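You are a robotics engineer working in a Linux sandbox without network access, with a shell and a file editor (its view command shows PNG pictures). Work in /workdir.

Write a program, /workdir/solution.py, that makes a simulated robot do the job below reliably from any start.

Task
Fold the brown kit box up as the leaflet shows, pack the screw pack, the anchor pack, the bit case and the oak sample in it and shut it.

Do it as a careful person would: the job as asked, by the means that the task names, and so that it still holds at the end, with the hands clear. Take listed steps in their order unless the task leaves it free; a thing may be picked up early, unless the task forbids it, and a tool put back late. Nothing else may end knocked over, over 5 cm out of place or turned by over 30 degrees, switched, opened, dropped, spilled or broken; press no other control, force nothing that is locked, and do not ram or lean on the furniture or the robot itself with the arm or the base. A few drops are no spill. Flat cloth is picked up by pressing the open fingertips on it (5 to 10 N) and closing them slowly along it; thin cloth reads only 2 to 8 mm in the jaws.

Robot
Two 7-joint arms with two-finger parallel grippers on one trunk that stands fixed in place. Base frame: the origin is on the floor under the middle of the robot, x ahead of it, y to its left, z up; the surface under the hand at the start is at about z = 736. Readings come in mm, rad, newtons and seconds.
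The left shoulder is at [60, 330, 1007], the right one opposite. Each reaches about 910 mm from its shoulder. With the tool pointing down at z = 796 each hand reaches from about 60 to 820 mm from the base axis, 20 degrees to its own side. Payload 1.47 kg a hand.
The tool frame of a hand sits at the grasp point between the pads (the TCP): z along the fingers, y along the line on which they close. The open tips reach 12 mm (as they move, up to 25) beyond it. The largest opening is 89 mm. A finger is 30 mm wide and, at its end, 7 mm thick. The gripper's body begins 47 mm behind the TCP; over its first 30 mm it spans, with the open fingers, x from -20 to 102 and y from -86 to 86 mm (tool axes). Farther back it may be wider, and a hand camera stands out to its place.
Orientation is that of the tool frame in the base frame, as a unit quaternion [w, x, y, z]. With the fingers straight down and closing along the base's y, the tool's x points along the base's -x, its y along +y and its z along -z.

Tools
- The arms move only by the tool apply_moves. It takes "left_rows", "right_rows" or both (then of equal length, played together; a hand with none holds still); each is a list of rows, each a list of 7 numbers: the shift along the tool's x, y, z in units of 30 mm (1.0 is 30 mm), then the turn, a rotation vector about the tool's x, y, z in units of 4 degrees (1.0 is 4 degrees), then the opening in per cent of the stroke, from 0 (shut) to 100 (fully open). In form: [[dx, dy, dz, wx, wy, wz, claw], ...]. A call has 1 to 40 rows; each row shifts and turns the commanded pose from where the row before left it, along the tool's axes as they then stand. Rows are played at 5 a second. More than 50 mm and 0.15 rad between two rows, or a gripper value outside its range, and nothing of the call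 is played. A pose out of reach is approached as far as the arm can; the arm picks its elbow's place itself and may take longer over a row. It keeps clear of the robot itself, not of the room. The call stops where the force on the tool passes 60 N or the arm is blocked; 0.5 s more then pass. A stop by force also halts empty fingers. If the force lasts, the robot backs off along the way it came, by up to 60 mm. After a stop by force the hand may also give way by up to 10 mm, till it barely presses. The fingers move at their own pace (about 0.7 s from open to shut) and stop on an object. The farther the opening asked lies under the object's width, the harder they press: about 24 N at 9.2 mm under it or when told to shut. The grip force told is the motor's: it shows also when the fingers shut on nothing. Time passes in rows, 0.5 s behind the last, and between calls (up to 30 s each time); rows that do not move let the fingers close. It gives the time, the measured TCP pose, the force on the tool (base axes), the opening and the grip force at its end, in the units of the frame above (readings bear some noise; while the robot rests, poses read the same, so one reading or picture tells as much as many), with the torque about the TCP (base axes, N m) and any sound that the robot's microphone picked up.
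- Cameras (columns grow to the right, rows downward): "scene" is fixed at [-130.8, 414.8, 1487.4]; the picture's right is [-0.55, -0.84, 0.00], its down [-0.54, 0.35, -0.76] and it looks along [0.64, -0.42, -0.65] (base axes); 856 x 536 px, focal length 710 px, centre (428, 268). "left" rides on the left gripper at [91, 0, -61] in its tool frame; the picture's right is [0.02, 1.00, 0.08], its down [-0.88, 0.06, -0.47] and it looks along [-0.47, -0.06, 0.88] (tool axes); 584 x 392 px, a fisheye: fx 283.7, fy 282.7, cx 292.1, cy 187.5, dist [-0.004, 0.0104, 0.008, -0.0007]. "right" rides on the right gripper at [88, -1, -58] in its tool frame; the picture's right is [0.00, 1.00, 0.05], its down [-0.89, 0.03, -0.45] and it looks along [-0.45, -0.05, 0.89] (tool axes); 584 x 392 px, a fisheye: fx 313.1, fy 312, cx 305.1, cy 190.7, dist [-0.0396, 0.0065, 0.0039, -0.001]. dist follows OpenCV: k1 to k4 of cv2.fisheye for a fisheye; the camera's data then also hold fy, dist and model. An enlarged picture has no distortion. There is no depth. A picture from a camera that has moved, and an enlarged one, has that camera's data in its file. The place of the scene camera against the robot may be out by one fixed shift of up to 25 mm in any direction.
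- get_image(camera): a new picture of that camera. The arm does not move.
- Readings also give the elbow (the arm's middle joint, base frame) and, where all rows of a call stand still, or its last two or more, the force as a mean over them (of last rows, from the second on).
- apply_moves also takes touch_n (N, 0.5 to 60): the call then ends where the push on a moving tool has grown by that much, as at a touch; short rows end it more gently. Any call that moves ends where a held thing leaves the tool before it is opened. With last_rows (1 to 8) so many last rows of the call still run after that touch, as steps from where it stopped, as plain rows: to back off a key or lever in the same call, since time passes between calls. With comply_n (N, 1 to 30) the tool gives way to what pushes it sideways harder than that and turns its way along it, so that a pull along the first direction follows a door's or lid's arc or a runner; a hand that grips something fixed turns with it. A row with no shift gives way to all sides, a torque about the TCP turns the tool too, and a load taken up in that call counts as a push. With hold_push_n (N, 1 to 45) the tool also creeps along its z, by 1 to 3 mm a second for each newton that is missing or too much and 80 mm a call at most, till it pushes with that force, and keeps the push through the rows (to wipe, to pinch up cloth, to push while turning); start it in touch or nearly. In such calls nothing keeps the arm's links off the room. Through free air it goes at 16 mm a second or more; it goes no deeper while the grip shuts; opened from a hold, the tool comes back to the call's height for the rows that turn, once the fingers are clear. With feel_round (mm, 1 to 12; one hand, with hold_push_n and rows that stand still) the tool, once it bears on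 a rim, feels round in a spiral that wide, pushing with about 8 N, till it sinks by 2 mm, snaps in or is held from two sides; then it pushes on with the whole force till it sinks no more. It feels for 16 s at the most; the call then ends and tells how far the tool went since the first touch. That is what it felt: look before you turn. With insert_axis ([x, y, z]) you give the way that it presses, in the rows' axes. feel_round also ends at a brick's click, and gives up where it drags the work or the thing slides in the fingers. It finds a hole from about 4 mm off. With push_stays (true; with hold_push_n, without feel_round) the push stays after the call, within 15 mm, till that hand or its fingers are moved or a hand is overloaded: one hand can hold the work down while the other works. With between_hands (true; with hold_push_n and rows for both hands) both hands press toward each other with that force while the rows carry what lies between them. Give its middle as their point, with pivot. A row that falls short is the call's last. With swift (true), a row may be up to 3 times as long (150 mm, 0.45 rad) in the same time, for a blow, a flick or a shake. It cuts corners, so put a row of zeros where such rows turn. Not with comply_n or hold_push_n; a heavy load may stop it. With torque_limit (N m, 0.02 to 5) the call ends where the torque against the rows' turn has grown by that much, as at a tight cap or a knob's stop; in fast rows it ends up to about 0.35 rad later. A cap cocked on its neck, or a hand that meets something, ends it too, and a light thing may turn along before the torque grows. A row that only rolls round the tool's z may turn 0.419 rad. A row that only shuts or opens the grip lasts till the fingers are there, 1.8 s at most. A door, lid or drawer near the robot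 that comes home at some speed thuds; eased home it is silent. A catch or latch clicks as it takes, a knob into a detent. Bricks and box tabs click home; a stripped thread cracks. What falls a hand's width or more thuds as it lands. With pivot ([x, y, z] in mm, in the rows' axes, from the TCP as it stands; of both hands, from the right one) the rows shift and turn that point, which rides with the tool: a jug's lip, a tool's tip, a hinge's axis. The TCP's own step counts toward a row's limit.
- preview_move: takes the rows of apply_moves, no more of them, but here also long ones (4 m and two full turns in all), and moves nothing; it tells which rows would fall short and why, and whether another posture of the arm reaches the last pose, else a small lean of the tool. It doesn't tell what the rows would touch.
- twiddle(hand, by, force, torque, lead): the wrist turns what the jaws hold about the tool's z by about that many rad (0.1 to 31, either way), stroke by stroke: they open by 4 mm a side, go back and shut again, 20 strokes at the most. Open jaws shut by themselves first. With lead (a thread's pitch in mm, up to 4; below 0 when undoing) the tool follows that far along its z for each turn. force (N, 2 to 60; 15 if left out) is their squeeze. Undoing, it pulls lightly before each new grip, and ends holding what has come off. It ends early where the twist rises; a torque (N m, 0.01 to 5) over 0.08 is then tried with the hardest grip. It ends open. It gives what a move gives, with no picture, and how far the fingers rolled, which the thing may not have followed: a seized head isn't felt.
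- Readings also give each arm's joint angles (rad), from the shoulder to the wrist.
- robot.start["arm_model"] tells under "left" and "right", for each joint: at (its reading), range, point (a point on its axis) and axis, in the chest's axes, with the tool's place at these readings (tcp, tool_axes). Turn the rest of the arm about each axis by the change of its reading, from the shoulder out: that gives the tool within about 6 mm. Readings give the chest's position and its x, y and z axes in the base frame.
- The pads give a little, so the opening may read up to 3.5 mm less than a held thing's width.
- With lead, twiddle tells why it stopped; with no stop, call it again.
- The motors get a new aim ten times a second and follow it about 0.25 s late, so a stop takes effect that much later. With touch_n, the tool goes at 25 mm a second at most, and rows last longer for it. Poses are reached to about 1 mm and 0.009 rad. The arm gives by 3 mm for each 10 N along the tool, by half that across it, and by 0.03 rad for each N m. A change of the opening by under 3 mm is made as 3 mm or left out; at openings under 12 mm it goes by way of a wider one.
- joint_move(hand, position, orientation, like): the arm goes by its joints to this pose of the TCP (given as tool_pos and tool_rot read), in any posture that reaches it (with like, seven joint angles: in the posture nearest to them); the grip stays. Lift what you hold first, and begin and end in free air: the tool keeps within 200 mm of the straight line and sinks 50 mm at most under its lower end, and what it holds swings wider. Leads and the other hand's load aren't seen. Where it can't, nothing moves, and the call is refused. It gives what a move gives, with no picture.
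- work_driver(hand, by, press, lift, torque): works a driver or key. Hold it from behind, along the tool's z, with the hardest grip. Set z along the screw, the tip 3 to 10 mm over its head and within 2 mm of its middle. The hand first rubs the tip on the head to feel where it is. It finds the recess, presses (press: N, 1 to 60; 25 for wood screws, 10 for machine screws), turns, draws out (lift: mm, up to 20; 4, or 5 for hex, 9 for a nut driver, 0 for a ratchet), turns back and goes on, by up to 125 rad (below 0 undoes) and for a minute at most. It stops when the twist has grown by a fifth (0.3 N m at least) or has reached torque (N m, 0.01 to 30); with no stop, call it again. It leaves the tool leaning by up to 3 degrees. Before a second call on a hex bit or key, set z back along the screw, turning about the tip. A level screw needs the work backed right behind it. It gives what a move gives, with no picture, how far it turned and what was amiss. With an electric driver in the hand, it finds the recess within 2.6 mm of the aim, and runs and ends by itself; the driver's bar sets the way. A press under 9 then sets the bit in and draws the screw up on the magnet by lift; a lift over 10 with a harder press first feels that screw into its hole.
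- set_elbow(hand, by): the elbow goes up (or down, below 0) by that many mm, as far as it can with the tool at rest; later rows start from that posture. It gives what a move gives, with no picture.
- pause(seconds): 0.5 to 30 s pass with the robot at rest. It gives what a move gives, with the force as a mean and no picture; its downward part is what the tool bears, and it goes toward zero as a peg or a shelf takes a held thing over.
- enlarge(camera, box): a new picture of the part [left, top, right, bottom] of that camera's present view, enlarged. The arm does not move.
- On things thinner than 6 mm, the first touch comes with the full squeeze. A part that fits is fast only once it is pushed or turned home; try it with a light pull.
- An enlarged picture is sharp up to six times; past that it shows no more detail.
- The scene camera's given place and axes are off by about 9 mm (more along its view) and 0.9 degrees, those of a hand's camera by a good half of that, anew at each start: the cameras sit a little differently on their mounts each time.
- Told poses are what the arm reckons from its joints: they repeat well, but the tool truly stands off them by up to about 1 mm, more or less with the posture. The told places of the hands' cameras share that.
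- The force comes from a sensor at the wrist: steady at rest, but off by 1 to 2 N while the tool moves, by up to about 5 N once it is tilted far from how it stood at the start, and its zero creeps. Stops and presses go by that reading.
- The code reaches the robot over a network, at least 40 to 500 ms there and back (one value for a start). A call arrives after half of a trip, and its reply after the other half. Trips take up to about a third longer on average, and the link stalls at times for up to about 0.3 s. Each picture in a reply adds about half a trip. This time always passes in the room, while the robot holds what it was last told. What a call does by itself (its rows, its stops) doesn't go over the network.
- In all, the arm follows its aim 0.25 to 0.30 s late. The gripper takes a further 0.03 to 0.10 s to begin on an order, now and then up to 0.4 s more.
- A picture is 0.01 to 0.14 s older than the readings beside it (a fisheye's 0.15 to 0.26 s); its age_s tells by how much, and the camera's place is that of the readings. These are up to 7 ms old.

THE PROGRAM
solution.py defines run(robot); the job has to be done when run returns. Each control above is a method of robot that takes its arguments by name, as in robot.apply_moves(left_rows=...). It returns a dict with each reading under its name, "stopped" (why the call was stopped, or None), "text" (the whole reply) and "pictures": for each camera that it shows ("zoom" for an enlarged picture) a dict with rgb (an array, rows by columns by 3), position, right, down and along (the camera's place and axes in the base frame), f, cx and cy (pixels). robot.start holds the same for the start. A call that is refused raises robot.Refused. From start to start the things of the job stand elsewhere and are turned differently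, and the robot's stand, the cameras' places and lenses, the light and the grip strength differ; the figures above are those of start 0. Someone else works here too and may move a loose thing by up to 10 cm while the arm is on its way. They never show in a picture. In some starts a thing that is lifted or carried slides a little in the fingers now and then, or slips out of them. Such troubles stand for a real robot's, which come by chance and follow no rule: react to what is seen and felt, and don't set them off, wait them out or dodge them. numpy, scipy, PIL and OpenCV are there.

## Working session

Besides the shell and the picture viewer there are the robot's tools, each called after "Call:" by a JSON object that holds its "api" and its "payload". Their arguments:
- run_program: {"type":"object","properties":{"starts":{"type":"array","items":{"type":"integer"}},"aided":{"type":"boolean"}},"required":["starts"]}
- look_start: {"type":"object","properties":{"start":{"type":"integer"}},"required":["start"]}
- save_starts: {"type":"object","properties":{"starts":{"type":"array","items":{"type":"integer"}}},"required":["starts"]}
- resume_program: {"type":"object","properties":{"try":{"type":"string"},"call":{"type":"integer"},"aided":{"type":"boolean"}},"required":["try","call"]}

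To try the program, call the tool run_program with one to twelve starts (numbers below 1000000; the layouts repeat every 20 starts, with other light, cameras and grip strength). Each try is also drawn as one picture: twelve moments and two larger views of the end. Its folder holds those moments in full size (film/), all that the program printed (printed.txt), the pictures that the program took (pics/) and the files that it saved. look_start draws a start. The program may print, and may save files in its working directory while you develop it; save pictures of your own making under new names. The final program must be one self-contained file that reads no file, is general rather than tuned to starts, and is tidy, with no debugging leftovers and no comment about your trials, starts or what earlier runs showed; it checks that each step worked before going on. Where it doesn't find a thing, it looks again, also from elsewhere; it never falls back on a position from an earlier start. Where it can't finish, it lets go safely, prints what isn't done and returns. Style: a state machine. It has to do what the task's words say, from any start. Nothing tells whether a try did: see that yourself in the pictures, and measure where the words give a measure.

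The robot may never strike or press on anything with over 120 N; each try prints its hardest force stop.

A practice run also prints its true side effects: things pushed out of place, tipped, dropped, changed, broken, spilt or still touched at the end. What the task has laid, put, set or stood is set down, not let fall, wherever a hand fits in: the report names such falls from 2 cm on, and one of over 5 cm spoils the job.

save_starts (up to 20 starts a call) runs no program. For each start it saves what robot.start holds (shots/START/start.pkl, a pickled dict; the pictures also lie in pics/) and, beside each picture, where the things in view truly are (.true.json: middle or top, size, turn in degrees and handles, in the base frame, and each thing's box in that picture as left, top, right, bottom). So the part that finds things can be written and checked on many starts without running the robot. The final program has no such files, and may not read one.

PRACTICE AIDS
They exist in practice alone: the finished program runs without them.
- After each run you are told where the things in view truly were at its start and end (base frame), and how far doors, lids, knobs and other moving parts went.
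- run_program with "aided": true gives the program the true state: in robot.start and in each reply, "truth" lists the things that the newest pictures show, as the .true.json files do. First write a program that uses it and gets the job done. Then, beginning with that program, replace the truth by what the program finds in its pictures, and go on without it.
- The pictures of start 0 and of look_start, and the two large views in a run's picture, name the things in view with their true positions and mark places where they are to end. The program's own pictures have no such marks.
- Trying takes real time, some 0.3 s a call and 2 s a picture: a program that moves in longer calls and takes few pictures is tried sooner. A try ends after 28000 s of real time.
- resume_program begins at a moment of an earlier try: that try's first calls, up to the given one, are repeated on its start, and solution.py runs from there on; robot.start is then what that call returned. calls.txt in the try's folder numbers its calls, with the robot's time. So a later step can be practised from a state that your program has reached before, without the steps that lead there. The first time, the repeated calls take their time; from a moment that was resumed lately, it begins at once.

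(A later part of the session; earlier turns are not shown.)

```bash
cd /workdir && cat src/c_vision.py
```

```text
# ---------------------------------------------------------------- seeing

DARK = 70


class View:
    """One picture.  `mount` corrects its camera's told place: a turn (rad) and a shift, in the camera's axes."""

    def __init__(self, camera, picture, mount):
        self.camera, self.lens, self.mount = camera, picture, mount
        self.told = Frame(picture['position'], np.column_stack([picture[k] for k in ('right', 'down', 'along')]))
        self.rgb = np.asarray(picture['rgb'], np.float32)
        soft = cv2.GaussianBlur(self.rgb, (0, 0), 0.7) + 12
        self.log = np.log(soft)
        self.light = soft.max(axis=2)

    @property
    def frame(self):
        return self.told * Frame(self.mount[3:], cv2.Rodrigues(self.mount[:3])[0])

    def tone(self, hue):
        return self.log @ hue.astype(np.float32)

    def project(self, points):
        lens = self.lens
        x, y, z = np.moveaxis(self.frame.into(points), -1, 0)
        if lens.get('model') == 'fisheye':
            r = np.hypot(x, y) + 1e-9
            angle = np.minimum(np.arctan2(r, z), 1.7)
            scale = angle * np.polyval([*lens['dist'][::-1], 1], angle ** 2) / r
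        else:
            scale = 1 / np.maximum(z, 20)
        return np.stack([lens['cx'] + lens['f'] * x * scale, lens['cy'] + lens.get('fy', lens['f']) * y * scale], -1)

    def shows(self, pixels, margin=3):
        rows, columns = self.light.shape
        inside = np.all((pixels > margin) & (pixels < np.array([columns, rows]) - 1 - margin), axis=-1)
        off_centre = np.hypot(pixels[..., 0] - self.lens['cx'], pixels[..., 1] - self.lens['cy'])
        return inside & (off_centre < 0.97 * self.lens['f'])

    def cover(self, outlines):
        """The pixels inside any of these closed outlines in the room."""
        mask = np.zeros(self.light.shape, np.uint8)
        steps = np.arange(8)[None, :, None] / 8
        for corners in outlines:
            rim = corners[:, None] + steps * (np.roll(corners, -1, 0) - corners)[:, None]
            cv2.fillPoly(mask, [np.round(self.project(rim.reshape(-1, 3)) * 8).astype(np.int32)], 1, shift=3)
        return mask

    def hide(self, shape):
        """Treat what this shape covers like the dark fingers, as out of sight."""
        self.light[grow(self.cover(shape.faces()), 10) > 0] = 0

    def level(self, shape):
        """The picture scaled from 0 for the table's hue to 1 for the shape's."""
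        mask, tone = self.cover(shape.faces()), self.tone(shape.hue)
        ring = (grow(mask, 20) > mask) & (self.light > DARK)
        inside = (mask > 0) & (self.light > DARK + 25)
        if ring.sum() < 100 or inside.sum() < 100:
            return np.zeros_like(tone)
        table, own = np.percentile(tone[ring], 25), np.median(tone[inside])
        return np.clip((tone - table) / max(own - table, 0.1), 0, 1).astype(np.float32)


def grow(mask, cells):
    """The mask widened by so many cells, or narrowed if they are negative."""
    return (cv2.dilate if cells > 0 else cv2.erode)(mask.astype(np.uint8), np.ones((2 * abs(cells) + 1,) * 2))


def sample(image, pixels):
    pixels = pixels.astype(np.float32)
    return cv2.remap(image, pixels[..., 0], pixels[..., 1], cv2.INTER_LINEAR, borderMode=cv2.BORDER_REPLICATE)


def edge_points(edges, index, along, face):
    start, end, half = np.moveaxis(edges[index], 1, 0)
    return start + (end - start) * along[:, None] + half * face[:, None]


class Outline:
    """Points on a shape's expected outline in one view, each paired with the edge found near it."""

    def __init__(self, view, shape, search):
        self.view = view
        edges = shape.edges()
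        lengths = np.linalg.norm(edges[:, 1] - edges[:, 0], axis=1)
        spots = [(i, (k + 1) / (n + 1)) for i, n in enumerate((lengths / 6 - 0.5).astype(int)) for k in range(n)]
        index, along = np.array([i for i, _ in spots]), np.array([t for _, t in spots])
        mask = view.cover(shape.faces())

        middle = edge_points(edges, index, along, 0 * along)
        pixels = view.project(middle)
        normal = (view.project(edge_points(edges, index, along + 0.01, 0 * along)) - pixels)[:, ::-1] * (1, -1)
        normal /= np.linalg.norm(normal, axis=1, keepdims=True) + 1e-9

        def across(image, offsets):
            return sample(image, pixels[:, None] + normal[:, None] * np.asarray(offsets, float)[None, :, None])

        normal[across(mask, [5])[:, 0] > across(mask, [-5])[:, 0]] *= -1
        face = np.sign(np.sum((view.project(edge_points(edges, index, along, 0 * along + 1)) - pixels) * normal, axis=1))
        # The cut edge of card that lies on the table is dark, so there only the top face's edge shows.
        face[(edges[index, 2, 2] > 0.45 * CARD) & (middle[:, 2] < shape['z'] + 2 * CARD)] = 1
        pixels = view.project(edge_points(edges, index, along, face))
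        usable = view.shows(pixels, 6) & across(mask, [-2, -4]).all(1) & ~across(mask, [4, 6, 8]).any(1)
        within, without = across(view.light, [-4, 4]).T
        usable &= (np.maximum(within, without) > DARK) & (without > 0.4 * within)
        self.expected = int(usable.sum())

        offsets = np.arange(-search - 4, search + 4.1, 0.5)
        level = view.level(shape)
        profile = across(level, offsets)
        sums = np.cumsum(profile, axis=1)
        inner, outer = (sums[:, 7:-9] - sums[:, 1:-15]) / 6, (sums[:, 15:-1] - sums[:, 9:-7]) / 6
        best = np.argmax(inner - outer - 0.1 * np.abs(offsets[8:-8]) / search, axis=1)
        rows = np.arange(len(best))
        usable &= (inner[rows, best] > 0.7) & ((inner - outer)[rows, best] > 0.35)
        light = across(view.light, offsets)
        usable &= light[rows, best + 16] > 0.4 * light[rows, best]

        near = best[:, None] + np.arange(1, 14)
        colours = across(view.rgb, offsets)[rows[:, None], near]
        change = np.maximum(np.diff(np.linalg.norm(colours - colours[:, :1], axis=2), axis=1), 1e-3) ** 3
        shift = np.sum(change * (offsets[near[:, 1:]] - 0.25), axis=1) / change.sum(axis=1)
        self.spots = index[usable], along[usable], face[usable]
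        self.normal = normal[usable]
        self.found = (pixels + normal * shift[:, None])[usable]

    def misses(self, edges):
        return np.sum((self.view.project(edge_points(edges, *self.spots)) - self.found) * self.normal, axis=1)


MOUNT_DOUBT = np.array([0.01, 0.01, 0.01, 4, 4, 8])


def fit(shape, views, doubts, searches, mounts=()):
    """Adjust the values named in `doubts` (and the given camera mounts, in place) to the edges in the views.

    Returns the shape, the share of the expected outline that fits, and how uncertain each value still is."""
    names = list(doubts)
    prior = np.array([shape[n] for n in names] + [0] * 6 * len(mounts))
    doubt = np.array([doubts[n] for n in names] + list(MOUNT_DOUBT) * len(mounts), float)
    state = np.concatenate([prior[:len(names)], *mounts])

    def adopt(values):
        for i, mount in enumerate(mounts):
            mount[:] = values[len(names) + 6 * i:][:6]
        return shape.changed(dict(zip(names, values)))

    def misses(values):
        edges = adopt(values).edges()
        return np.concatenate([outline.misses(edges) for outline in outlines])

    for search in searches:
        outlines = [Outline(view, adopt(state), search) for view in views]
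        miss = misses(state)
        slope = np.column_stack([(misses(state + nudge) - miss) / 0.01 for nudge in np.diag(doubt) * 0.01])
        step = np.zeros(len(state))
        for scale in (search, search / 2, search / 4, search / 4):
            weight = 1 / (1 + ((miss + slope @ step) / scale) ** 2) ** 2 / max(1, search / 3) ** 2
            stiffness = slope.T @ (slope * weight[:, None]) + np.eye(len(state))
            step = np.linalg.solve(stiffness, (prior - state) / doubt - slope.T @ (weight * miss))
        state = state + step * doubt
    share = np.sum(np.abs(misses(state)) < 1.5) / max(1, sum(outline.expected for outline in outlines))
    spread = np.sqrt(np.diag(np.linalg.inv(stiffness))) * doubt
    return adopt(state), share, dict(zip(names, spread))


def overlap_with(views, shape):
    """A function that tells how well a shape like this one covers what has its hue in the views."""
    gains = [(view.level(shape) - 0.6) * (view.light > DARK) for view in views]
    return lambda other: sum(float(gain[view.cover(other.faces()) > 0].sum()) for view, gain in zip(views, gains))


def climb(shape, views, steps):
    """Change the named values, in ever smaller steps, for as long as the shape covers more of its hue."""
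    overlap = overlap_with(views, shape)
    best = overlap(shape)
    for scale in (1, 1, 1, 1, 0.5, 0.5, 0.25, 0.25):
        for name, step in steps.items():
            for other in [shape.changed({name: shape[name] + way * step * scale}) for way in SIDES]:
                score = overlap(other)
                if score > best + 10:
                    shape, best = other, score
    return shape


class TopView:
    """A level grid in the room, on which pictures are laid out as seen from above."""

    def __init__(self, low, high, z, pitch):
        self.low, self.pitch = np.array(low, float), pitch
        x, y = np.meshgrid(*[np.arange(a, b, pitch) for a, b in zip(low, high)])
        self.points = np.dstack([x, y, np.full(x.shape, z)])

    def lay(self, view, image):
        """The image on the grid, and where the view has a clear sight of the grid."""
        pixels = view.project(self.points)
        return sample(image, pixels), view.shows(pixels) & (sample(view.light, pixels) > DARK)

    def cell(self, points):
        return (np.asarray(points)[..., :2] - self.low) / self.pitch

    def place(self, cells):
        return np.asarray(cells) * self.pitch + self.low

    def cover(self, outlines):
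        mask = np.zeros(self.points.shape[:2], np.uint8)
        for corners in outlines:
            cv2.fillPoly(mask, [np.round(self.cell(corners)).astype(np.int32)], 1)
        return mask

    def tint(self, view, box):
        """How each cell's hue (red over green, green over blue) differs from the table's, and where that is seen."""
        hues, seen = self.lay(view, cv2.blur(-np.diff(view.log, axis=2), (3, 3)))
        seen &= self.lay(view, grow(view.cover(box.faces()), 3))[0] == 0
        middle = np.clip(view.frame.origin[0], 540, 720), 50
        table = hues[seen & np.all(np.abs(self.points[..., :2] - middle) < (130, 520), axis=2)]
        if len(table) < 200:
            return hues, seen & False
        usual = np.median(table, axis=0)
        for _ in range(4):
            usual = np.average(table, axis=0, weights=np.exp(-np.sum((table - usual) ** 2, axis=1) / 0.005) + 1e-9)
        return hues - usual, seen


TYPICAL_SIZE = {'w': 210.0, 'd': 155.0, 'h': 49.0}
THING_DOUBT = {'x': 10, 'y': 10, 'yaw': 20, 'length': 5, 'width': 3}


def spot_blank(views, table_z):
    """A first guess of where the flat blank lies: where its shape is warm in hue and its surroundings are cold."""
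    grid = TopView((-50, -700), (1050, 800), table_z, 5)
    total, count = 0, 1e-6
    for view in views:
        warmth, seen = grid.lay(view, view.tone(Box.hue))
        if seen.sum() > 500:
            cold, warm = np.percentile(warmth[seen], (10, 96))
            total, count = total + seen * (np.clip((warmth - cold) / max(warm - cold, 0.2), 0, 1) - 0.5), count + seen
    picture = (total / count).astype(np.float32)
    around = TopView((-400, -400), (401, 401), table_z, grid.pitch)
    best = -np.inf, None
    for yaw in range(0, 360, 3):
        box = Box({**TYPICAL_SIZE, 'yaw': yaw, 'z': table_z})
        shape = around.cover(box.faces())
        pattern = 2.0 * shape - grow(shape, 4) - 0.7 * grow(shape, -5)
        _, score, _, cell = cv2.minMaxLoc(cv2.filter2D(picture, -1, pattern, borderType=cv2.BORDER_CONSTANT))
        if score > best[0]:
            best = score, box.changed(dict(zip('xy', grid.place(cell))))
    return best[1]


def spot_things(view, box, name):
    """What looks like this thing on the table in this view.  Each sighting has the values `score` and `yellow`."""
    looks, grid = THINGS[name], TopView((200, -700), (1000, 800), box['z'] + 12, 4)
    usual = Thing(name, {'z': box['z'], 'length': looks.length, 'width': looks.width})
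    tint, seen = grid.tint(view, box)
    strength, (low, high) = np.linalg.norm(tint, axis=2), looks.tints
    like = (np.degrees(np.arctan2(tint[..., 1], tint[..., 0])) - low) % 360 < high - low
    light = np.clip(grid.lay(view, view.rgb[..., 1])[0], 0, 255).astype(np.uint8)
    white = light > 1.15 * cv2.medianBlur(light, 31)
    own = seen * np.where(like, np.minimum(strength / 0.2, 1), -np.minimum(strength / 0.4, 1))
    own = np.where(seen & white & (strength < 0.45), np.maximum(own, 0.5), own).astype(np.float32)
    bare = (seen & (strength < 0.09) & ~white).astype(np.float32)

    around, yaws = TopView((-84, -84), (85, 85), 0, grid.pitch), range(0, 180, 10)
    scores = []
    for yaw in yaws:
        inside = around.cover(usual.changed({'yaw': yaw}).faces())
        ring = grow(inside, 5) - grow(inside, 1)
        filled, clear = cv2.filter2D(own, -1, inside / inside.sum()), cv2.filter2D(bare, -1, ring / ring.sum())
        scores.append((filled + clear / 3) * (filled > 0.3) * (clear > 0.35))
    scores, found = np.array(scores), []
    for _ in range(3):
        index, row, column = np.unravel_index(np.argmax(scores), scores.shape)
        if scores[index, row, column] <= 0:
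            break
        guess = usual.changed({**dict(zip('xy', grid.place((column, row)))), 'yaw': yaws[index]})
        scores *= 1 - grow(grid.cover(guess.faces()), 3)
        thing, share, spread = fit(guess, [view], THING_DOUBT, (10, 8, 6, 4, 3))
        colours = view.rgb[(grow(view.cover(thing.faces()), -1) > 0) & (view.light > DARK)]
        misfit = abs(thing['length'] / looks.length - 1) + abs(thing['width'] / looks.width - 1)
        if share > 0.5 and misfit < 0.35 and len(colours) > 100 and np.ptp(np.percentile(colours[:, 1], (5, 97))) > 30:
            red, green, blue = colours[np.argsort(colours[:, 2] / (colours[:, 0] + 12))[:len(colours) // 4]].mean(axis=0)
            found.append(thing.changed({'score': share ** 2 / (spread['x'] + spread['y']),
                                        'yellow': (green - blue) / max(red - blue, 1)}))
    return found


class TableMap:
    """Where the table is and what stands on it.  `things` is the caller's own record, and may change."""

    def __init__(self, views, box, things):
        self.grid = grid = TopView((100, -650), (1000, 800), box['z'], 4)
        self.things = things
        bare, count = 0, 0
        for view in views:
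            tint, seen = grid.tint(view, box)
            bare, count = bare + (seen & (np.linalg.norm(cv2.blur(tint, (3, 3)), axis=2) < 0.06)), count + seen
        bare = grow(grow(bare > 0.3 * count, -2), 2)
        _, labels, stats, middles = cv2.connectedComponentsWithStats(grow(bare, -4))
        large = [i for i in range(1, len(stats)) if stats[i, cv2.CC_STAT_AREA] > 600 and grid.place(middles[i])[0] > 400]
        top = np.zeros_like(bare)
        if large:
            cv2.fillConvexPoly(top, cv2.convexHull(cv2.findNonZero(grow(np.isin(labels, large), 5))), 1)
        loose = grow(grid.cover(box.faces()), 3) | grow(grid.cover([thing.faces()[0] for thing in things.values()]), 5)
        free = grow(grow(bare | loose | (grow(top, -6) == 0) & (grid.points[..., 0] < 550), 3), -2)

        def depth(mask):
            return cv2.distanceTransform(mask, cv2.DIST_L2, 5) * grid.pitch

        self.clearances, self.margins = depth(free) - depth(1 - free), depth(top) - depth(1 - top)

    def clearance(self, points):
        """How far the points are from anything on the table except the box."""
        gaps = [sample(self.clearances, self.grid.cell(points))]
        for thing in self.things.values():
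            beyond = np.abs(thing.frame.into(points)[..., :2]) - (thing['length'] / 2, thing['width'] / 2)
            gaps.append(np.linalg.norm(np.maximum(beyond, 0), axis=-1) + np.minimum(beyond.max(axis=-1), 0) - 3)
        return np.min(gaps, axis=0)

    def margin(self, points):
        """How far inside the table's edge the points lie."""
        return sample(self.margins, self.grid.cell(points))

    def fences(self):
        """Points over the outline of whatever stands on the table and is not part of the job."""
        outline = self.grid.points[(-16 < self.clearances) & (self.clearances < -10)][::3]
        return np.vstack([outline + Z * z for z in (30, 90, 150)])
```

```bash
cd /workdir && cat src/d_robot.py
```

```text
# ---------------------------------------------------------------- moving

STROKE, FINGER_WIDTH = 0.888, 30
WRIST_TO_TCP, WRIST_OFFSET, ARM_LENGTH, ARM_FOLDED = 247, 76, 649, 240
CRUISE_HEIGHT, CRUISE_REACH = 245, 600
FREE_AIR = {'step': 40, 'swing': 8, 'elbow': 60}

Goal = namedtuple('Goal', 'frame claw', defaults=(None, None))


def tip_length(opening):
    """How far the fingertips reach beyond the TCP at this opening."""
    return 25.3 - 0.00266 * (opening - 19) ** 2


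def pointing(camera, lean=(0, 0)):
    """Tool axes: fingers down, the camera on the given side, the wrist leaning along `lean` by its length."""
    side, lean = unit(vec(*camera)), vec(*lean)
    axes = np.column_stack([side, np.cross(side, Z), -Z])
    return turn(np.cross(Z, lean), norm(lean)) @ axes if norm(lean) > 1e-6 else axes


def tool_at(tip, axes, claw=0, pad=None):
    """The goal with the point between the fingertips at `tip`, or else the end of the pad on the side `pad`."""
    origin = vec(*tip) - axes[:, 2] * tip_length(claw * STROKE)
    if pad is not None:
        origin -= axes[:, 1] * np.sign(axes[:, 1] @ pad) * claw * STROKE / 2
    return Goal(Frame(origin, axes), claw)


SHUT_FINGERS = np.array([(x, y * (4.5 + 0.06 * z), -z) for x in (-15, 15) for y in SIDES for z in range(44)])


def against(crease, along, normal, axes, radius, length):
    """The goal with the shut fingers against the back of a panel of this length, their tip `radius` from its crease."""
    a, b = (SHUT_FINGERS @ axes.T @ np.column_stack([along, normal])).T
    tips = SHUT_FINGERS[:, 2] == 0
    shift = radius - a[tips][np.argmax(b[tips])]
    return tool_at(crease + along * shift - normal * (b[a + shift < length].max() + CARD / 2), axes)


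class Link:
    """The robot's controls, its newest readings and the cameras' mounts."""

    def __init__(self, robot):
        self.robot = robot
        self.readings = dict(robot.start)
        self.mounts = {camera: np.zeros(6) for camera in ('left', 'right', 'scene')}
        self.clicks = 0

    def call(self, control, **arguments):
        try:
            reply = getattr(self.robot, control)(**arguments)
        except self.robot.Refused as refusal:
            raise Trouble(f'the robot refused a move ({refusal})')
        self.readings.update(reply)
        self.clicks += sum(line.count('click') for line in reply['text'].split('\n') if line.startswith('heard'))
        return reply

    def look(self, camera):
        return View(camera, self.call('get_image', camera=camera)['pictures'][camera], self.mounts[camera])

    def move(self, paths, step=20, swing=7, wait=0, elbow=150, **options):
        """Take each hand through its goals, in step with the other.  Tells whether a touch ended the move.

        Long turns are made in parts, and an elbow that has swung aside by more than `elbow` is raised after each."""
        rows, stages = {hand: [] for hand in paths}, []
        now = {hand: Goal(hand.pose, hand.claw) for hand in paths}
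        for stage, goals in enumerate(zip(*paths.values())):
            goals = {hand: Goal(goal.frame or now[hand].frame, now[hand].claw if goal.claw is None else goal.claw)
                     for hand, goal in zip(paths, goals)}
            changes = {hand: now[hand].frame.inverse() * goals[hand].frame for hand in paths}
            turns = {hand: Rotation.from_matrix(changes[hand].axes).as_rotvec() for hand in paths}
            count = int(max(max(norm(changes[hand].origin) / step, np.degrees(norm(turns[hand])) / swing)
                            for hand in paths)) + 1
            for hand in paths:
                for i in range(count):
                    shift = changes[hand].origin @ cv2.Rodrigues(turns[hand] * i / count)[0] / count
                    claw = np.interp(i + 1, (0, count), (now[hand].claw, goals[hand].claw))
                    rows[hand].append([*shift / 30, *np.degrees(turns[hand]) / count / 4, np.clip(claw, 0, 100)])
            stages += [stage] * count
            now = goals
        stages += [max(stages, default=0)] * wait
        rows = {hand: np.array(rows[hand] + [[0] * 6 + [now[hand].claw]] * wait, float) for hand in paths}

        turning = 4 * np.max([np.linalg.norm(rows[hand][:, 3:6], axis=1) for hand in paths], axis=0)
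        first = 0
        while first < len(stages):
            end = first + min(40, int(np.sum(np.cumsum(turning[first:]) < 48)))
            reply = self.call('apply_moves', **{f'{hand.name}_rows': rows[hand][first:end].tolist() for hand in paths}, **options)
            stop, row = reply['stopped'], re.search(r'stopped in row (\d+)', reply['text'])
            first = min(end, first + int(row[1])) if stop and row else end
            for hand in paths:
                hand.claw = float(rows[hand][first - 1, 6])
            if stop and 'left the tool' in stop:
                rest = {hand: goals[stages[first - 1]:] for hand, goals in paths.items()}
                return self.move(rest, step, swing, wait, elbow, **options)
            if stop and 'as was asked' in stop:
                return True
            if stop:
                raise Trouble(f'a move was stopped ({stop})')
            for hand in paths:
                hand.raise_elbow(np.inf if options else elbow)
        for hand in paths:
            miss = norm(hand.pose.origin - now[hand].frame.origin)
            if 'hold_push_n' not in options and miss > 16 + 0.5 * norm(hand.force):
                raise Trouble(f'the {hand.name} hand fell {miss:.0f} mm short')
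        return False


class Hand:
    """One arm.  Its goals and directions are given in the frame that `site` returns."""

    def __init__(self, link, name, site):
        self.link, self.name, self.site = link, name, site
        self.side = 1 if name == 'left' else -1
        self.shoulder = vec(60, 330 * self.side, 1007)
        self.claw = float(np.clip(self.width / STROKE, 0, 100))

    @property
    def pose(self):
        w, *xyz = self.link.readings[f'{self.name}_tool_rot']
        return Frame(self.link.readings[f'{self.name}_tool_pos'], Rotation.from_quat([*xyz, w]).as_matrix())

    @property
    def here(self):
        return self.site().inverse() * self.pose

    @property
    def width(self):
        return self.link.readings[f'{self.name}_gripper_width']

    @property
    def force(self):
        return np.asarray(self.link.readings[f'{self.name}_force']) @ self.site().axes

    def tip(self, pad=None):
        return self.here.origin - tool_at((0, 0, 0), self.here.axes, self.width / STROKE, pad).frame.origin

    def shifted(self, *shifts):
        return [Goal(Frame(self.here.origin + vec(*shift), self.here.axes)) for shift in shifts]

    def placed(self, goals):
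        return [Goal(goal.frame and self.site() * goal.frame, goal.claw) for goal in goals]

    def move(self, *goals, **options):
        return self.link.move({self: self.placed(goals)}, **options)

    def jaws(self, claw):
        self.move(Goal(claw=claw))

    def grips(self, thickness):
        return self.claw == 0 and abs(self.width - thickness) < 0.5 * thickness

    def grip_wall(self, tip, axes, thickness):
        """Take hold of an upright wall from above, unless it is held already."""
        if not self.grips(thickness):
            self.travel(tool_at(tip + Z * 95, axes, 65))
            self.move(tool_at(tip, axes, 65), Goal(claw=20), step=25)
            self.jaws(0)
        if not self.grips(thickness):
            raise Trouble('a wall of the box was not gripped')

    def release(self, by=24):
        """Open the fingers a little and draw them back."""
        self.jaws(min(100, (self.width + by) / STROKE))
        self.move(*self.shifted(-70 * self.here.axes[:, 2]), step=25)

    def touch(self, depth, step=3, force=3):
        """Go down by `depth` at most; tells whether something was met."""
        return self.move(*self.shifted(-Z * depth), step=step, touch_n=force)

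    def push(self, direction, force, *goals, **options):
        self.move(*goals, hold_push_n=force, insert_axis=(direction @ self.here.axes).tolist(), **options)

    @property
    def elbow_swing(self):
        """How far the elbow is from the upright plane through the shoulder and the wrist."""
        arm = self.pose.out(-Z * WRIST_TO_TCP) - self.shoulder
        return (self.link.readings[f'{self.name}_elbow'] - self.shoulder) @ unit(np.cross(Z, arm))

    def raise_elbow(self, limit):
        for _ in range(2):
            if abs(self.elbow_swing) > limit:
                self.link.call('set_elbow', hand=self.name, by=150)

    def travel(self, *goals, wait=0):
        self.move(*goals, wait=wait, **FREE_AIR)

    def wrist_turn(self, pose):
        """How far the camera is turned from pointing away from the shoulder, at a pose in the room."""
        return wrap(bearing(pose.axes[:, 0]) - bearing(pose.out(-Z * WRIST_TO_TCP) - self.shoulder))

    def cruise(self, goal):
        """Travel to a goal by way of a height that clears the open lid, turning the wrist within its range."""
        def over(pose):
            arm = (pose.origin - self.shoulder) * (1, 1, 0)
            place = self.shoulder + arm * min(1, CRUISE_REACH / norm(arm))
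            return Frame((*place[:2], max(pose.origin[2], self.site().origin[2] + CRUISE_HEIGHT)), pose.axes)

        first, last = over(self.pose), over(self.site() * goal.frame)
        middle = (first.origin + last.origin) / 2
        camera = bearing(middle - self.shoulder) + (self.wrist_turn(first) + self.wrist_turn(last)) / 2
        way = first, Frame(middle, pointing((cos(camera), sin(camera)))), last
        self.travel(*[Goal(self.site().inverse() * pose) for pose in way], goal, wait=2)

    def jump(self, pose):
        """Go to a pose in the room by the joints, ending with the elbow up."""
        heading = bearing(pose.origin - pose.axes[:, 2] * WRIST_TO_TCP - self.shoulder)
        *xyz, w = Rotation.from_matrix(pose.axes).as_quat().tolist()
        posture = [-np.radians(heading), 0.2, 0, 1.5, 0, 1.2, np.radians(self.wrist_turn(pose))]
        self.link.call('joint_move', hand=self.name, position=pose.origin.tolist(), orientation=[w, *xyz],
                       like=[float(angle) for angle in posture])

    def reach_left(self, tcp, fingers):
        """How much more the arm could stretch or fold, with the TCP at these places and the fingers along these ways."""
        arm = tcp - fingers * WRIST_TO_TCP - self.shoulder
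        along = np.sum(arm * fingers, axis=-1)
        across = np.linalg.norm(np.cross(arm, fingers), axis=-1)
        cramped = np.where(fingers[..., 2] > -cos(20), np.hypot(across, along) - ARM_FOLDED, np.inf)
        return np.minimum(ARM_LENGTH - np.hypot(across - WRIST_OFFSET, along), cramped)


# What a step asks of the box's place: (hand, goal) to be reached, (x, y, radius) to be clear, (x, y, radius) of table.
Needs = namedtuple('Needs', 'reach clear table', defaults=((), (), ()))


def choose_place(box, table, needs):
    """The box, slid to the nearest place on the table that meets the needs; the same box if it may stay."""
    straight = 180 * round(box['yaw'] / 180)
    yaws = [box['yaw'], *np.arange(straight - 15, straight + 16, 3)]
    now = np.array([box['x'], box['y'], box['yaw']])
    places = np.array([(box['x'] + x, box['y'] + y, yaw)
                       for x in range(-200, 121, 10) for y in range(-150, 151, 15) for yaw in yaws])

    def carried(points, places):
        points, c, s = np.asarray(points, float), cos(places[:, 2:]), sin(places[:, 2:])
        return np.dstack([places[:, :1] + c * points[:, 0] - s * points[:, 1],
                          places[:, 1:2] + s * points[:, 0] + c * points[:, 1], 0 * c + points[:, 2]])

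    def lack(amounts):
        return np.maximum(amounts, 0).max(axis=1) ** 2

    rim = box.frame.into(box.rim())
    rim = np.unique(np.round(rim[rim[:, 2] < 25] / 5), axis=0) * 5
    travel = np.hypot(*(places[:, :2] - now[:2]).T) + 3 * np.abs(places[:, 2] - now[2])
    cost = 3 * (travel > 0) + travel / 100 + ((places[:, 2] - straight) / 7) ** 2 + ((places[:, 1] + 60 * cos(straight)) / 120) ** 2
    for share in (0.35, 0.7, 1):
        cost += lack(10 * share - table.clearance(carried(rim, now + share * (places - now)))) / 20
    floor = [(s * box['w'] / 2, e * box['d'] / 2, -15) for s in SIDES for e in SIDES]
    for discs, room in ((needs.clear, table.clearance), ([*needs.table, *floor], table.margin)):
        if discs:
            cost += lack(np.array(discs)[:, 2] - room(carried(discs, places))) / 25
    for hand, goal in needs.reach:
        tcp, tips = (carried([goal.frame.out(Z * z)], places) for z in (0, 1))
        cost += lack(25 - hand.reach_left(tcp + Z * box['z'], tips - tcp)) / 25
    best = np.argmin(cost)
    return box.changed(dict(zip(('x', 'y', 'yaw'), places[best]))) if travel[best] > 0 else box


GRIP_HEIGHT = 6
# The room that the open fingers, the gripper's body and its camera take up: two corners each, in the tool's frame.
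HAND_BLOCKS = np.array([((-15, -58, -40), (15, 58, 14)), ((-45, -86, -260), (45, 86, -40)), ((0, -30, -120), (125, 30, -40))])


def crowding(pose, points):
    """How deep any of the points lies in the room that a hand needs at this pose."""
    local = pose.into(points)[:, None]
    return max(0, np.minimum(local - HAND_BLOCKS[:, 0], HAND_BLOCKS[:, 1] - local).min(axis=2).max() + 10)


def choose_grip(hand, thing, obstacles):
    """The open hand's pose across the thing, in the thing's frame: upright and square, where reach and room allow."""
    best = np.inf, None
    for skew in (0, -12, 12, -25, 25):
        for along in (vec(cos(skew), sin(skew)) * s for s in SIDES):
            for lean in (0, 15, 25, 33, 40):
                grip = tool_at(Z * (GRIP_HEIGHT + 8 * sin(lean)), pointing(along, -along * lean), thing['width'] / STROKE).frame
                poses = [thing.frame * grip * Frame(-Z * back) for back in (0, 50, 100)]
                short = max(15 - hand.reach_left(pose.origin, pose.axes[:, 2]) for pose in poses)
                cost = (10 * (lean > 0) + lean / 10 + abs(skew) / 3 + 3 * max(0, short)
                        + max(crowding(pose, obstacles) for pose in poses) / 2
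                        + np.interp(abs(hand.wrist_turn(poses[0])), (0, 140, 170), (0, 3, 100)))
                if cost < best[0]:
                    best = cost, grip
    return best[1]


def choose_spot(hand, table, obstacles):
    """A place on the table, near the hand, where it has room to set a thing down and to grip it from above."""
    spots = table.grid.points[::8, ::8]
    cost = (np.maximum(85 - table.clearance(spots), 0) + np.maximum(70 - table.margin(spots), 0)
            + np.maximum(np.linalg.norm((spots - hand.shoulder)[..., :2], axis=2) - 650, 0)
            + np.linalg.norm((spots - hand.pose.origin)[..., :2], axis=2) / 10)
    cost += np.maximum(140 - np.linalg.norm(spots[..., None, :2] - obstacles[:, :2], axis=3).min(axis=2), 0)
    return spots.reshape(-1, 3)[np.argmin(cost)]
```

```bash
cd /workdir && sed -n 1,330p src/e_job.py
```

```text
# ---------------------------------------------------------------- the job

EARS = [('ear', s, e) for e in SIDES for s in SIDES]
SIDE_WALLS, WINGS = [[(part, s) for s in SIDES] for part in ('side', 'wing')]
LID_PARTS = ['back', 'lid', 'flap', *WINGS]
LID_GRIP = 32
PARK = 260, 250
PLACE_DOUBT = {'x': 15, 'y': 15, 'yaw': 5}


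class Wall:
    """A wall that is raised about its crease by the pad of a hand's outer finger."""

    def __init__(self, hand, crease, away, camera):
        self.hand, self.crease, self.away, self.camera = hand, crease, away, camera

    def pad(self, out, up, lean=6, claw=100):
        tip = self.crease + self.away * out + Z * up
        return tool_at(tip, pointing(self.camera, self.away * lean), claw, self.away)

    def on(self, angle, radius, lean=8, claw=100):
        """The pad against the outer face of the wall when that stands at this angle."""
        out, up = polar(angle, radius) + polar(angle - 90, CARD / 2)
        return self.pad(out, up + CARD / 2, lean, claw)

    def point(self, folds, lengths, outside=0):
        """Where a chain of panels ends that begins with the wall; or a point that far outside its end."""
        out, up = chain(folds, lengths, outside)
        return self.crease + self.away * out + Z * (up + CARD / 2)

    def pinch(self, folds, lengths, claw=0):
        """The fingers along both faces of the last of a chain of panels."""
        return tool_at(self.point(folds, lengths), pointing(self.camera, self.away * (90 - sum(folds))), claw)

    def fork(self, radius, folds, lengths):
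        """One pad on the outer face of the wall, and the other on that of the last of a chain of panels."""
        outer = chain(folds[:1], [radius], CARD / 2)
        span = (chain(folds, lengths, CARD / 2) - outer) * (-1, 1)
        return self.pad(outer[0], outer[1] + CARD / 2, bearing(span), norm(span) / STROKE)

    def arc(self, radius, *angles):
        """Goals that take the pad, from where it is, along an arc like this one."""
        steps = [polar(angle, radius) - polar(angles[0], radius) for angle in angles[1:]]
        return self.hand.shifted(*[self.away * out + Z * up for out, up in steps])

    def pad_distance(self):
        return (self.hand.tip(self.away) - self.crease) @ self.away

    def pry(self, length):
        """Push on the edge of the flat wall and lift it by friction, so that it springs back to just off the table."""
        hand = self.hand
        hand.travel(self.pad(length + 6, 80))
        hand.move(self.pad(length + 6, 7), step=35)
        for force in (12, 14, 16, 18):
            free = hand.force
            hand.touch(hand.tip(self.away)[2] + 5, step=2)
            inward = -6 * self.away - Z * (1 - (hand.force - free)[2] / 3)
            hand.push(-self.away, force, *hand.shifted(inward / 2, inward), wait=6)
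            edge = self.pad_distance()
            if edge < length - 22:
                raise Trouble('the box gave way')
            hand.move(*self.arc(length, 0, 4, 9, 15, 21, 28, 35, 41), wait=5)
            lifted = norm(hand.force - free) > 1.5
            hand.move(self.pad(edge + 16, length * sin(41)), self.pad(edge + 16, 8), self.pad(edge + 7, 4), step=25)
            if lifted:
                return
        raise Trouble('the edge of the card did not lift')

    def seize(self, length, radius):
        """With the pad under the edge of a flap of this length: lift the flap and grip it `radius` from the crease."""
        hand = self.hand
        hand.move(*[self.on(a, length - 18, lean) for a, lean in ((16, 40), (28, 48), (40, 50))], step=12)
        hand.move(self.on(40, length - 18, 50, 25), self.on(40, radius, 50, 25), self.pinch([40], [radius], 15), step=8)
        hand.jaws(0)
        if not hand.grips(CARD):
            raise Trouble('the card was not gripped')


def polar(angle, radius):
    return radius * np.array([cos(angle), sin(angle)])


def chain(folds, lengths, outside=0):
    """Where a chain of panels ends, as (out, up) from its first crease; or a point that far outside the end."""
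    return sum(map(polar, np.cumsum(folds), lengths)) + polar(sum(folds) - 90, outside)


class Load(namedtuple('Load', 'hand thing grip')):
    """A thing in a hand; `grip` is the hand's pose in the thing's frame."""

    def thing_now(self):
        frame = self.hand.pose * self.grip.inverse()
        return self.thing.changed({**dict(zip('xyz', frame.origin)), 'yaw': bearing(frame.axes[:, 0])})

    def held(self):
        return self.hand.claw == 0 and abs(self.hand.width - self.thing['width']) < 8


class Bench:
    """What is known of the table and what lies on it, and the means of looking at the box and holding it."""

    def __init__(self, robot):
        self.link = Link(robot)
        self.box = self.table = self.holder = None
        self.hands = [Hand(self.link, name, self.site) for name in ('left', 'right')]
        self.front_hand, self.back_hand = self.hands
        self.far = -X
        self.things, self.packed = {}, {}
        self.load = None

    def site(self):
        return self.box.frame if self.box else Frame()

    def end(self, hand):
        """The way from the box's middle to this hand's own end of it."""
        return -Y if hand is self.front_hand else Y

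    def together(self, paths, **options):
        self.link.move({hand: hand.placed(goals) for hand, goals in paths.items()}, **options)

    def note(self, values):
        self.box = self.box.changed(values)

    def look_with_both(self, x, y, spread, z, camera, lean):
        """Pictures from both hands, which stand mirrored about y; the arguments are the left hand's, in the room."""
        goals = {hand: [tool_at((x, y + hand.side * spread, z), pointing(*np.multiply((camera, lean), (1, hand.side))))]
                 for hand in self.hands}
        self.link.move(goals, wait=3, **FREE_AIR)
        return [self.link.look(hand.name) for hand in self.hands]

    def note_things(self, views, names=THINGS):
        sightings = sorted((found for view in views for found in spot_things(view, self.box)), key=lambda found: found[0])
        self.things.update({thing.name: thing for _, thing in sightings if thing.name in set(names) - set(self.packed)})

    def lookout(self, hand, x=0, height=150):
        end = self.end(hand)
        return tool_at(self.far * x + end * 125 + Z * height, pointing(end, end * 8))

    def parked(self, hand):
        return norm(hand.tip() - self.end(hand) * PARK[0] - Z * PARK[1]) < 25

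    def park(self, hand):
        if not self.parked(hand):
            hand.cruise(tool_at(self.end(hand) * PARK[0] + Z * PARK[1], pointing(self.far + self.end(hand))))

    def look(self, hand):
        view = self.link.look(hand.name)
        if self.load:
            view.hide(self.load.thing_now())
        return view

    def recognise(self, views, folds=()):
        """Update the box's place and the angles of the named folds; tells whether it was seen."""
        known = self.box
        loose = [name for name in (*EARS, *SIDE_WALLS) if known[name] > 5 and known['inner'] < 45]
        loose += LID_PARTS if known['back'] > 5 else []
        doubts = {**PLACE_DOUBT, **{name: 6 for name in (*loose, *folds)}}
        for shifts in ({}, {'x': 24, 'y': 24, 'yaw': 6}):
            guess = climb(known, views, {**shifts, **{name: 12 for name in folds}})
            box, share, spread = fit(guess, views, doubts, (10, 6, 4, 3))
            if share > (0.45 if shifts else 0.5) and max(spread['x'], spread['y']) < 1:
                self.note({name: box[name] for name in (*PLACE_DOUBT, *folds)})
                return True
        return False

    def locate(self, hand, *folds):
        """Look at the box with this hand, from several places if need be."""
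        views = [self.look(self.other(hand))]
        for x, height in ((0, 150), (-70, 200), (40, 170)):
            hand.travel(self.lookout(hand, x, height), wait=2)
            views.append(self.look(hand))
            if self.recognise(views, folds):
                return
        raise Trouble('the box was not seen as expected')

    def other(self, hand):
        return self.back_hand if hand is self.front_hand else self.front_hand

    def drag(self, needs):
        """Slide the blank, lightly held between a pad at either end, until its place meets the needs."""
        for _ in range(3):
            place = choose_place(self.box, self.table, needs)
            if place is self.box:
                return
            self.let_go()
            ends = {}
            for hand, panel in ((self.front_hand, 'inner'), (self.back_hand, 'flap')):
                y = self.box.panels()[panel][1][0 if panel == 'inner' else 1, 1]
                spots = np.array([(x, y, 0) for x in ((0, -15, 15) if panel == 'inner' else (0, -30, 30, -55, 55))])
                finger = [self.box.frame.out(spots + self.end(hand) * 10)]
                room = np.minimum(self.table.clearance(finger), 30) + np.minimum(self.table.margin(finger), 20) / 4
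                ends[hand] = Wall(hand, spots[np.argmax(room)], self.end(hand), self.far)
            self.together({hand: [end.pad(6, 90)] for hand, end in ends.items()}, **FREE_AIR)
            self.together({hand: [end.pad(6, 8)] for hand, end in ends.items()}, step=30)
            heights = {hand: hand.tip(end.away)[2] - 0.6 if hand.touch(13, step=2) else 0 for hand, end in ends.items()}
            shift = self.box.frame.into(place.frame.origin)
            stages = [Frame(shift * t, turn(Z, t * (place['yaw'] - self.box['yaw']))) for t in np.linspace(0, 1, 9)]
            way = [(stages[0], 6), *[(stage, -3.5) for stage in stages], (stages[-1], 5)]
            self.together({hand: [Goal(stage * end.pad(out, heights[hand]).frame) for stage, out in way]
                           for hand, end in ends.items()}, step=10)
            self.box = place
            self.together({hand: hand.shifted(Z * 100) for hand in ends}, step=30)
            self.together({hand: [self.lookout(hand)] for hand in ends}, **FREE_AIR)
            self.locate(self.front_hand)

    def hold(self, hand):
        """Press the floor of the box on the table with this hand's open fingers."""
        if self.holder is hand:
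            return
        self.let_go()
        end = self.end(hand)
        spot, lean, claw = (40, 25, 80) if hand is self.front_hand else (self.box['d'] / 2 - 32, 33, 70)
        if self.box['ear', 1, 1]:
            claw = min(claw, (self.box['w'] - 2 * self.box['h'] - 72) / STROKE)
        above, near = [tool_at(end * spot + Z * z, pointing(end, end * lean), claw) for z in (85, 20)]
        hand.travel(above)
        hand.move(near, step=35)
        if not hand.touch(25, step=4):
            raise Trouble('the floor of the box was not felt')
        hand.push(-Z, 38, wait=7, push_stays=True)
        self.holder = hand
        self.locate(self.other(hand))

    def let_go(self):
        if self.holder:
            self.holder.travel(*self.holder.shifted(Z * 20, Z * 100), self.lookout(self.holder))
        self.holder = None


class Job(Bench):
    """The states of the job.  Each returns when its result is confirmed, or raises Trouble."""

    def survey(self):
        table_z, self.box = 740, None
        for hand in self.hands:
            hand.jump(tool_at((450, 50 + hand.side * 230, table_z + 270), pointing((0, hand.side))).frame)
        views = self.look_with_both(450, 50, 230, table_z + 270, (0, 1), (0, 0))
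        views += self.look_with_both(510, 50, 220, table_z + 220, (1, 0), (-22, 0))
        mounts = [self.link.mounts[hand.name] for hand in self.hands]
        doubts = {**PLACE_DOUBT, 'z': 15, 'w': 15, 'd': 15, 'h': 5}
        box = fit(spot_blank(views, table_z), views, doubts, (16, 16, 10, 6, 4), mounts)[0]
        x, y, z = box.frame.out(Y * 60)
        views += self.look_with_both(min(x, 560), y, 150, z + 130, (0, 1), (0, 10))
        box, share, _ = fit(box, views, doubts, (8, 5, 3, 3), mounts)
        if share < 0.45:
            raise Trouble('the flat box was not found')
        self.box = box
        self.far = X * np.sign(cos(box['yaw']))
        self.front_hand, self.back_hand = self.hands[::-int(self.far[0])]

        hand = self.front_hand
        hand.move(*[tool_at((0, -40, z), pointing(-Y)) for z in (60, 14)], step=30)
        if not hand.touch(22, step=2):
            raise Trouble('the flat box was not felt')
        felt = box.changed({'z': box['z'] + hand.tip()[2] - CARD})
        hand.travel(*hand.shifted(Z * 30), self.lookout(hand))
        self.box = fit(felt, views, {**doubts, 'z': 0.2}, (4, 3, 3), mounts)[0]
        self.note_things(views)
        self.table = TableMap(views, self.box, self.things)

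    def side_wall(self, away):
        return Wall(self.front_hand, away * self.box['w'] / 2 - Y * 30, away, -Y)

    def fold_side(self, away):
        w, _, h = self.box.size
        hand, name = self.front_hand, ('side', int(away[0]))
        wall = self.side_wall(away)
        edge = away[0] * (w / 2 + h)
        self.drag(Needs([(hand, wall.pad(h + 16, 80))], [(edge, y, 50) for y in (-50, 0)], [(edge + away[0] * 10, -30, 25)]))
        self.hold(self.back_hand)
        if self.box[name] < 10:
            wall.pry(h)
            free = hand.force
            hand.push(-away, 6, wait=7)
            wall.crease += away * (wall.pad_distance() - (h - 3))
            hand.push(-away, 6, *wall.arc(h, 14, 20, 27, 34, 41, 49, 57, 65), step=10)
        else:
            hand.travel(wall.pad(h + 10, 80), wall.pad(h + 10, 5))
            free = hand.force
            hand.move(wall.pad(h - 8, 5), *[wall.on(a, h - 10) for a in (20, 40, 60)], step=10)
        hand.move(wall.on(80, h - 10), *[wall.on(a, h - 12) for a in (95, 110, 122, 132)], step=12)
        hand.move(wall.on(134, h - 12), wait=25)
        resisted = norm(hand.force - free) > 1.2
        hand.move(wall.on(110, h - 10), wall.on(80, h - 10), wall.pad(35, h - 5), wall.pad(35, 80))
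        if not resisted:
            raise Trouble('a side wall did not fold')
        self.note({name: 78})
        self.locate(hand)

    def fold_far_side(self):
        self.fold_side(self.far)

    def fold_near_side(self):
        self.fold_side(-self.far)

    def fold_ears(self, hand, angle, wait, rest):
        w, d, h = self.box.size
        end = self.end(hand)

        def behind(s, a, radius=36, z=15):
            along, normal = end * cos(a) - s * X * sin(a), end * sin(a) + s * X * cos(a)
            crease = s * X * (w / 2 + 1) + end * (d / 2 - 3)
            tip = crease + radius * along + normal * (CARD / 2 + np.abs(normal) @ (5, 14, 0)) + Z * (z + 7 * max(0, sin(a)))
            return tool_at(tip, pointing(end, 10 * (X * normal[0] + end)))

        far_corner = tool_at(self.far * (w / 2 - 10) - Y * (d / 2 + 10) + Z * h, pointing(Y, self.far * 29 + Y * 8))
        far_room = [(self.far[0] * (w / 2 + x), y, 45) for x, y in ((40, d / 2 + 35), (80, -30), (80, -d / 2 - 45))]
        self.drag(Needs([(self.front_hand, far_corner), *[(hand, behind(s, -40, 40, 75)) for s in SIDES]],
                        [*far_room, (0, -d / 2 - 2 * h - 15, 35)]))
        self.hold(self.other(hand))
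        ears = [('ear', s, int(end[1])) for s in SIDES]
        for s, ear in zip(SIDES, ears):
            if self.box[ear] < rest - 25:
                hand.move(behind(s, -40, 40, 75), behind(s, -40, 40), step=40)
                hand.move(*[behind(s, a) for a in (*range(-20, 60, 20), *range(60, angle, 15), angle)], step=15, wait=wait)
                hand.move(*[behind(s, a) for a in (110, 85, 60)], behind(s, 60, z=80))
                self.note({ear: rest})
        self.locate(hand, *ears)
        if min(self.box[ear] for ear in ears) < rest - 25:
            raise Trouble('an ear did not stay folded in')

    def fold_back_ears(self):
        self.fold_ears(self.back_hand, 162, 15, 88)

    def fold_front_ears(self):
        self.fold_ears(self.front_hand, 154, 0, 82)

    def front_wall(self):
        return Wall(self.front_hand, -Y * self.box['d'] / 2, -Y, self.far)
```

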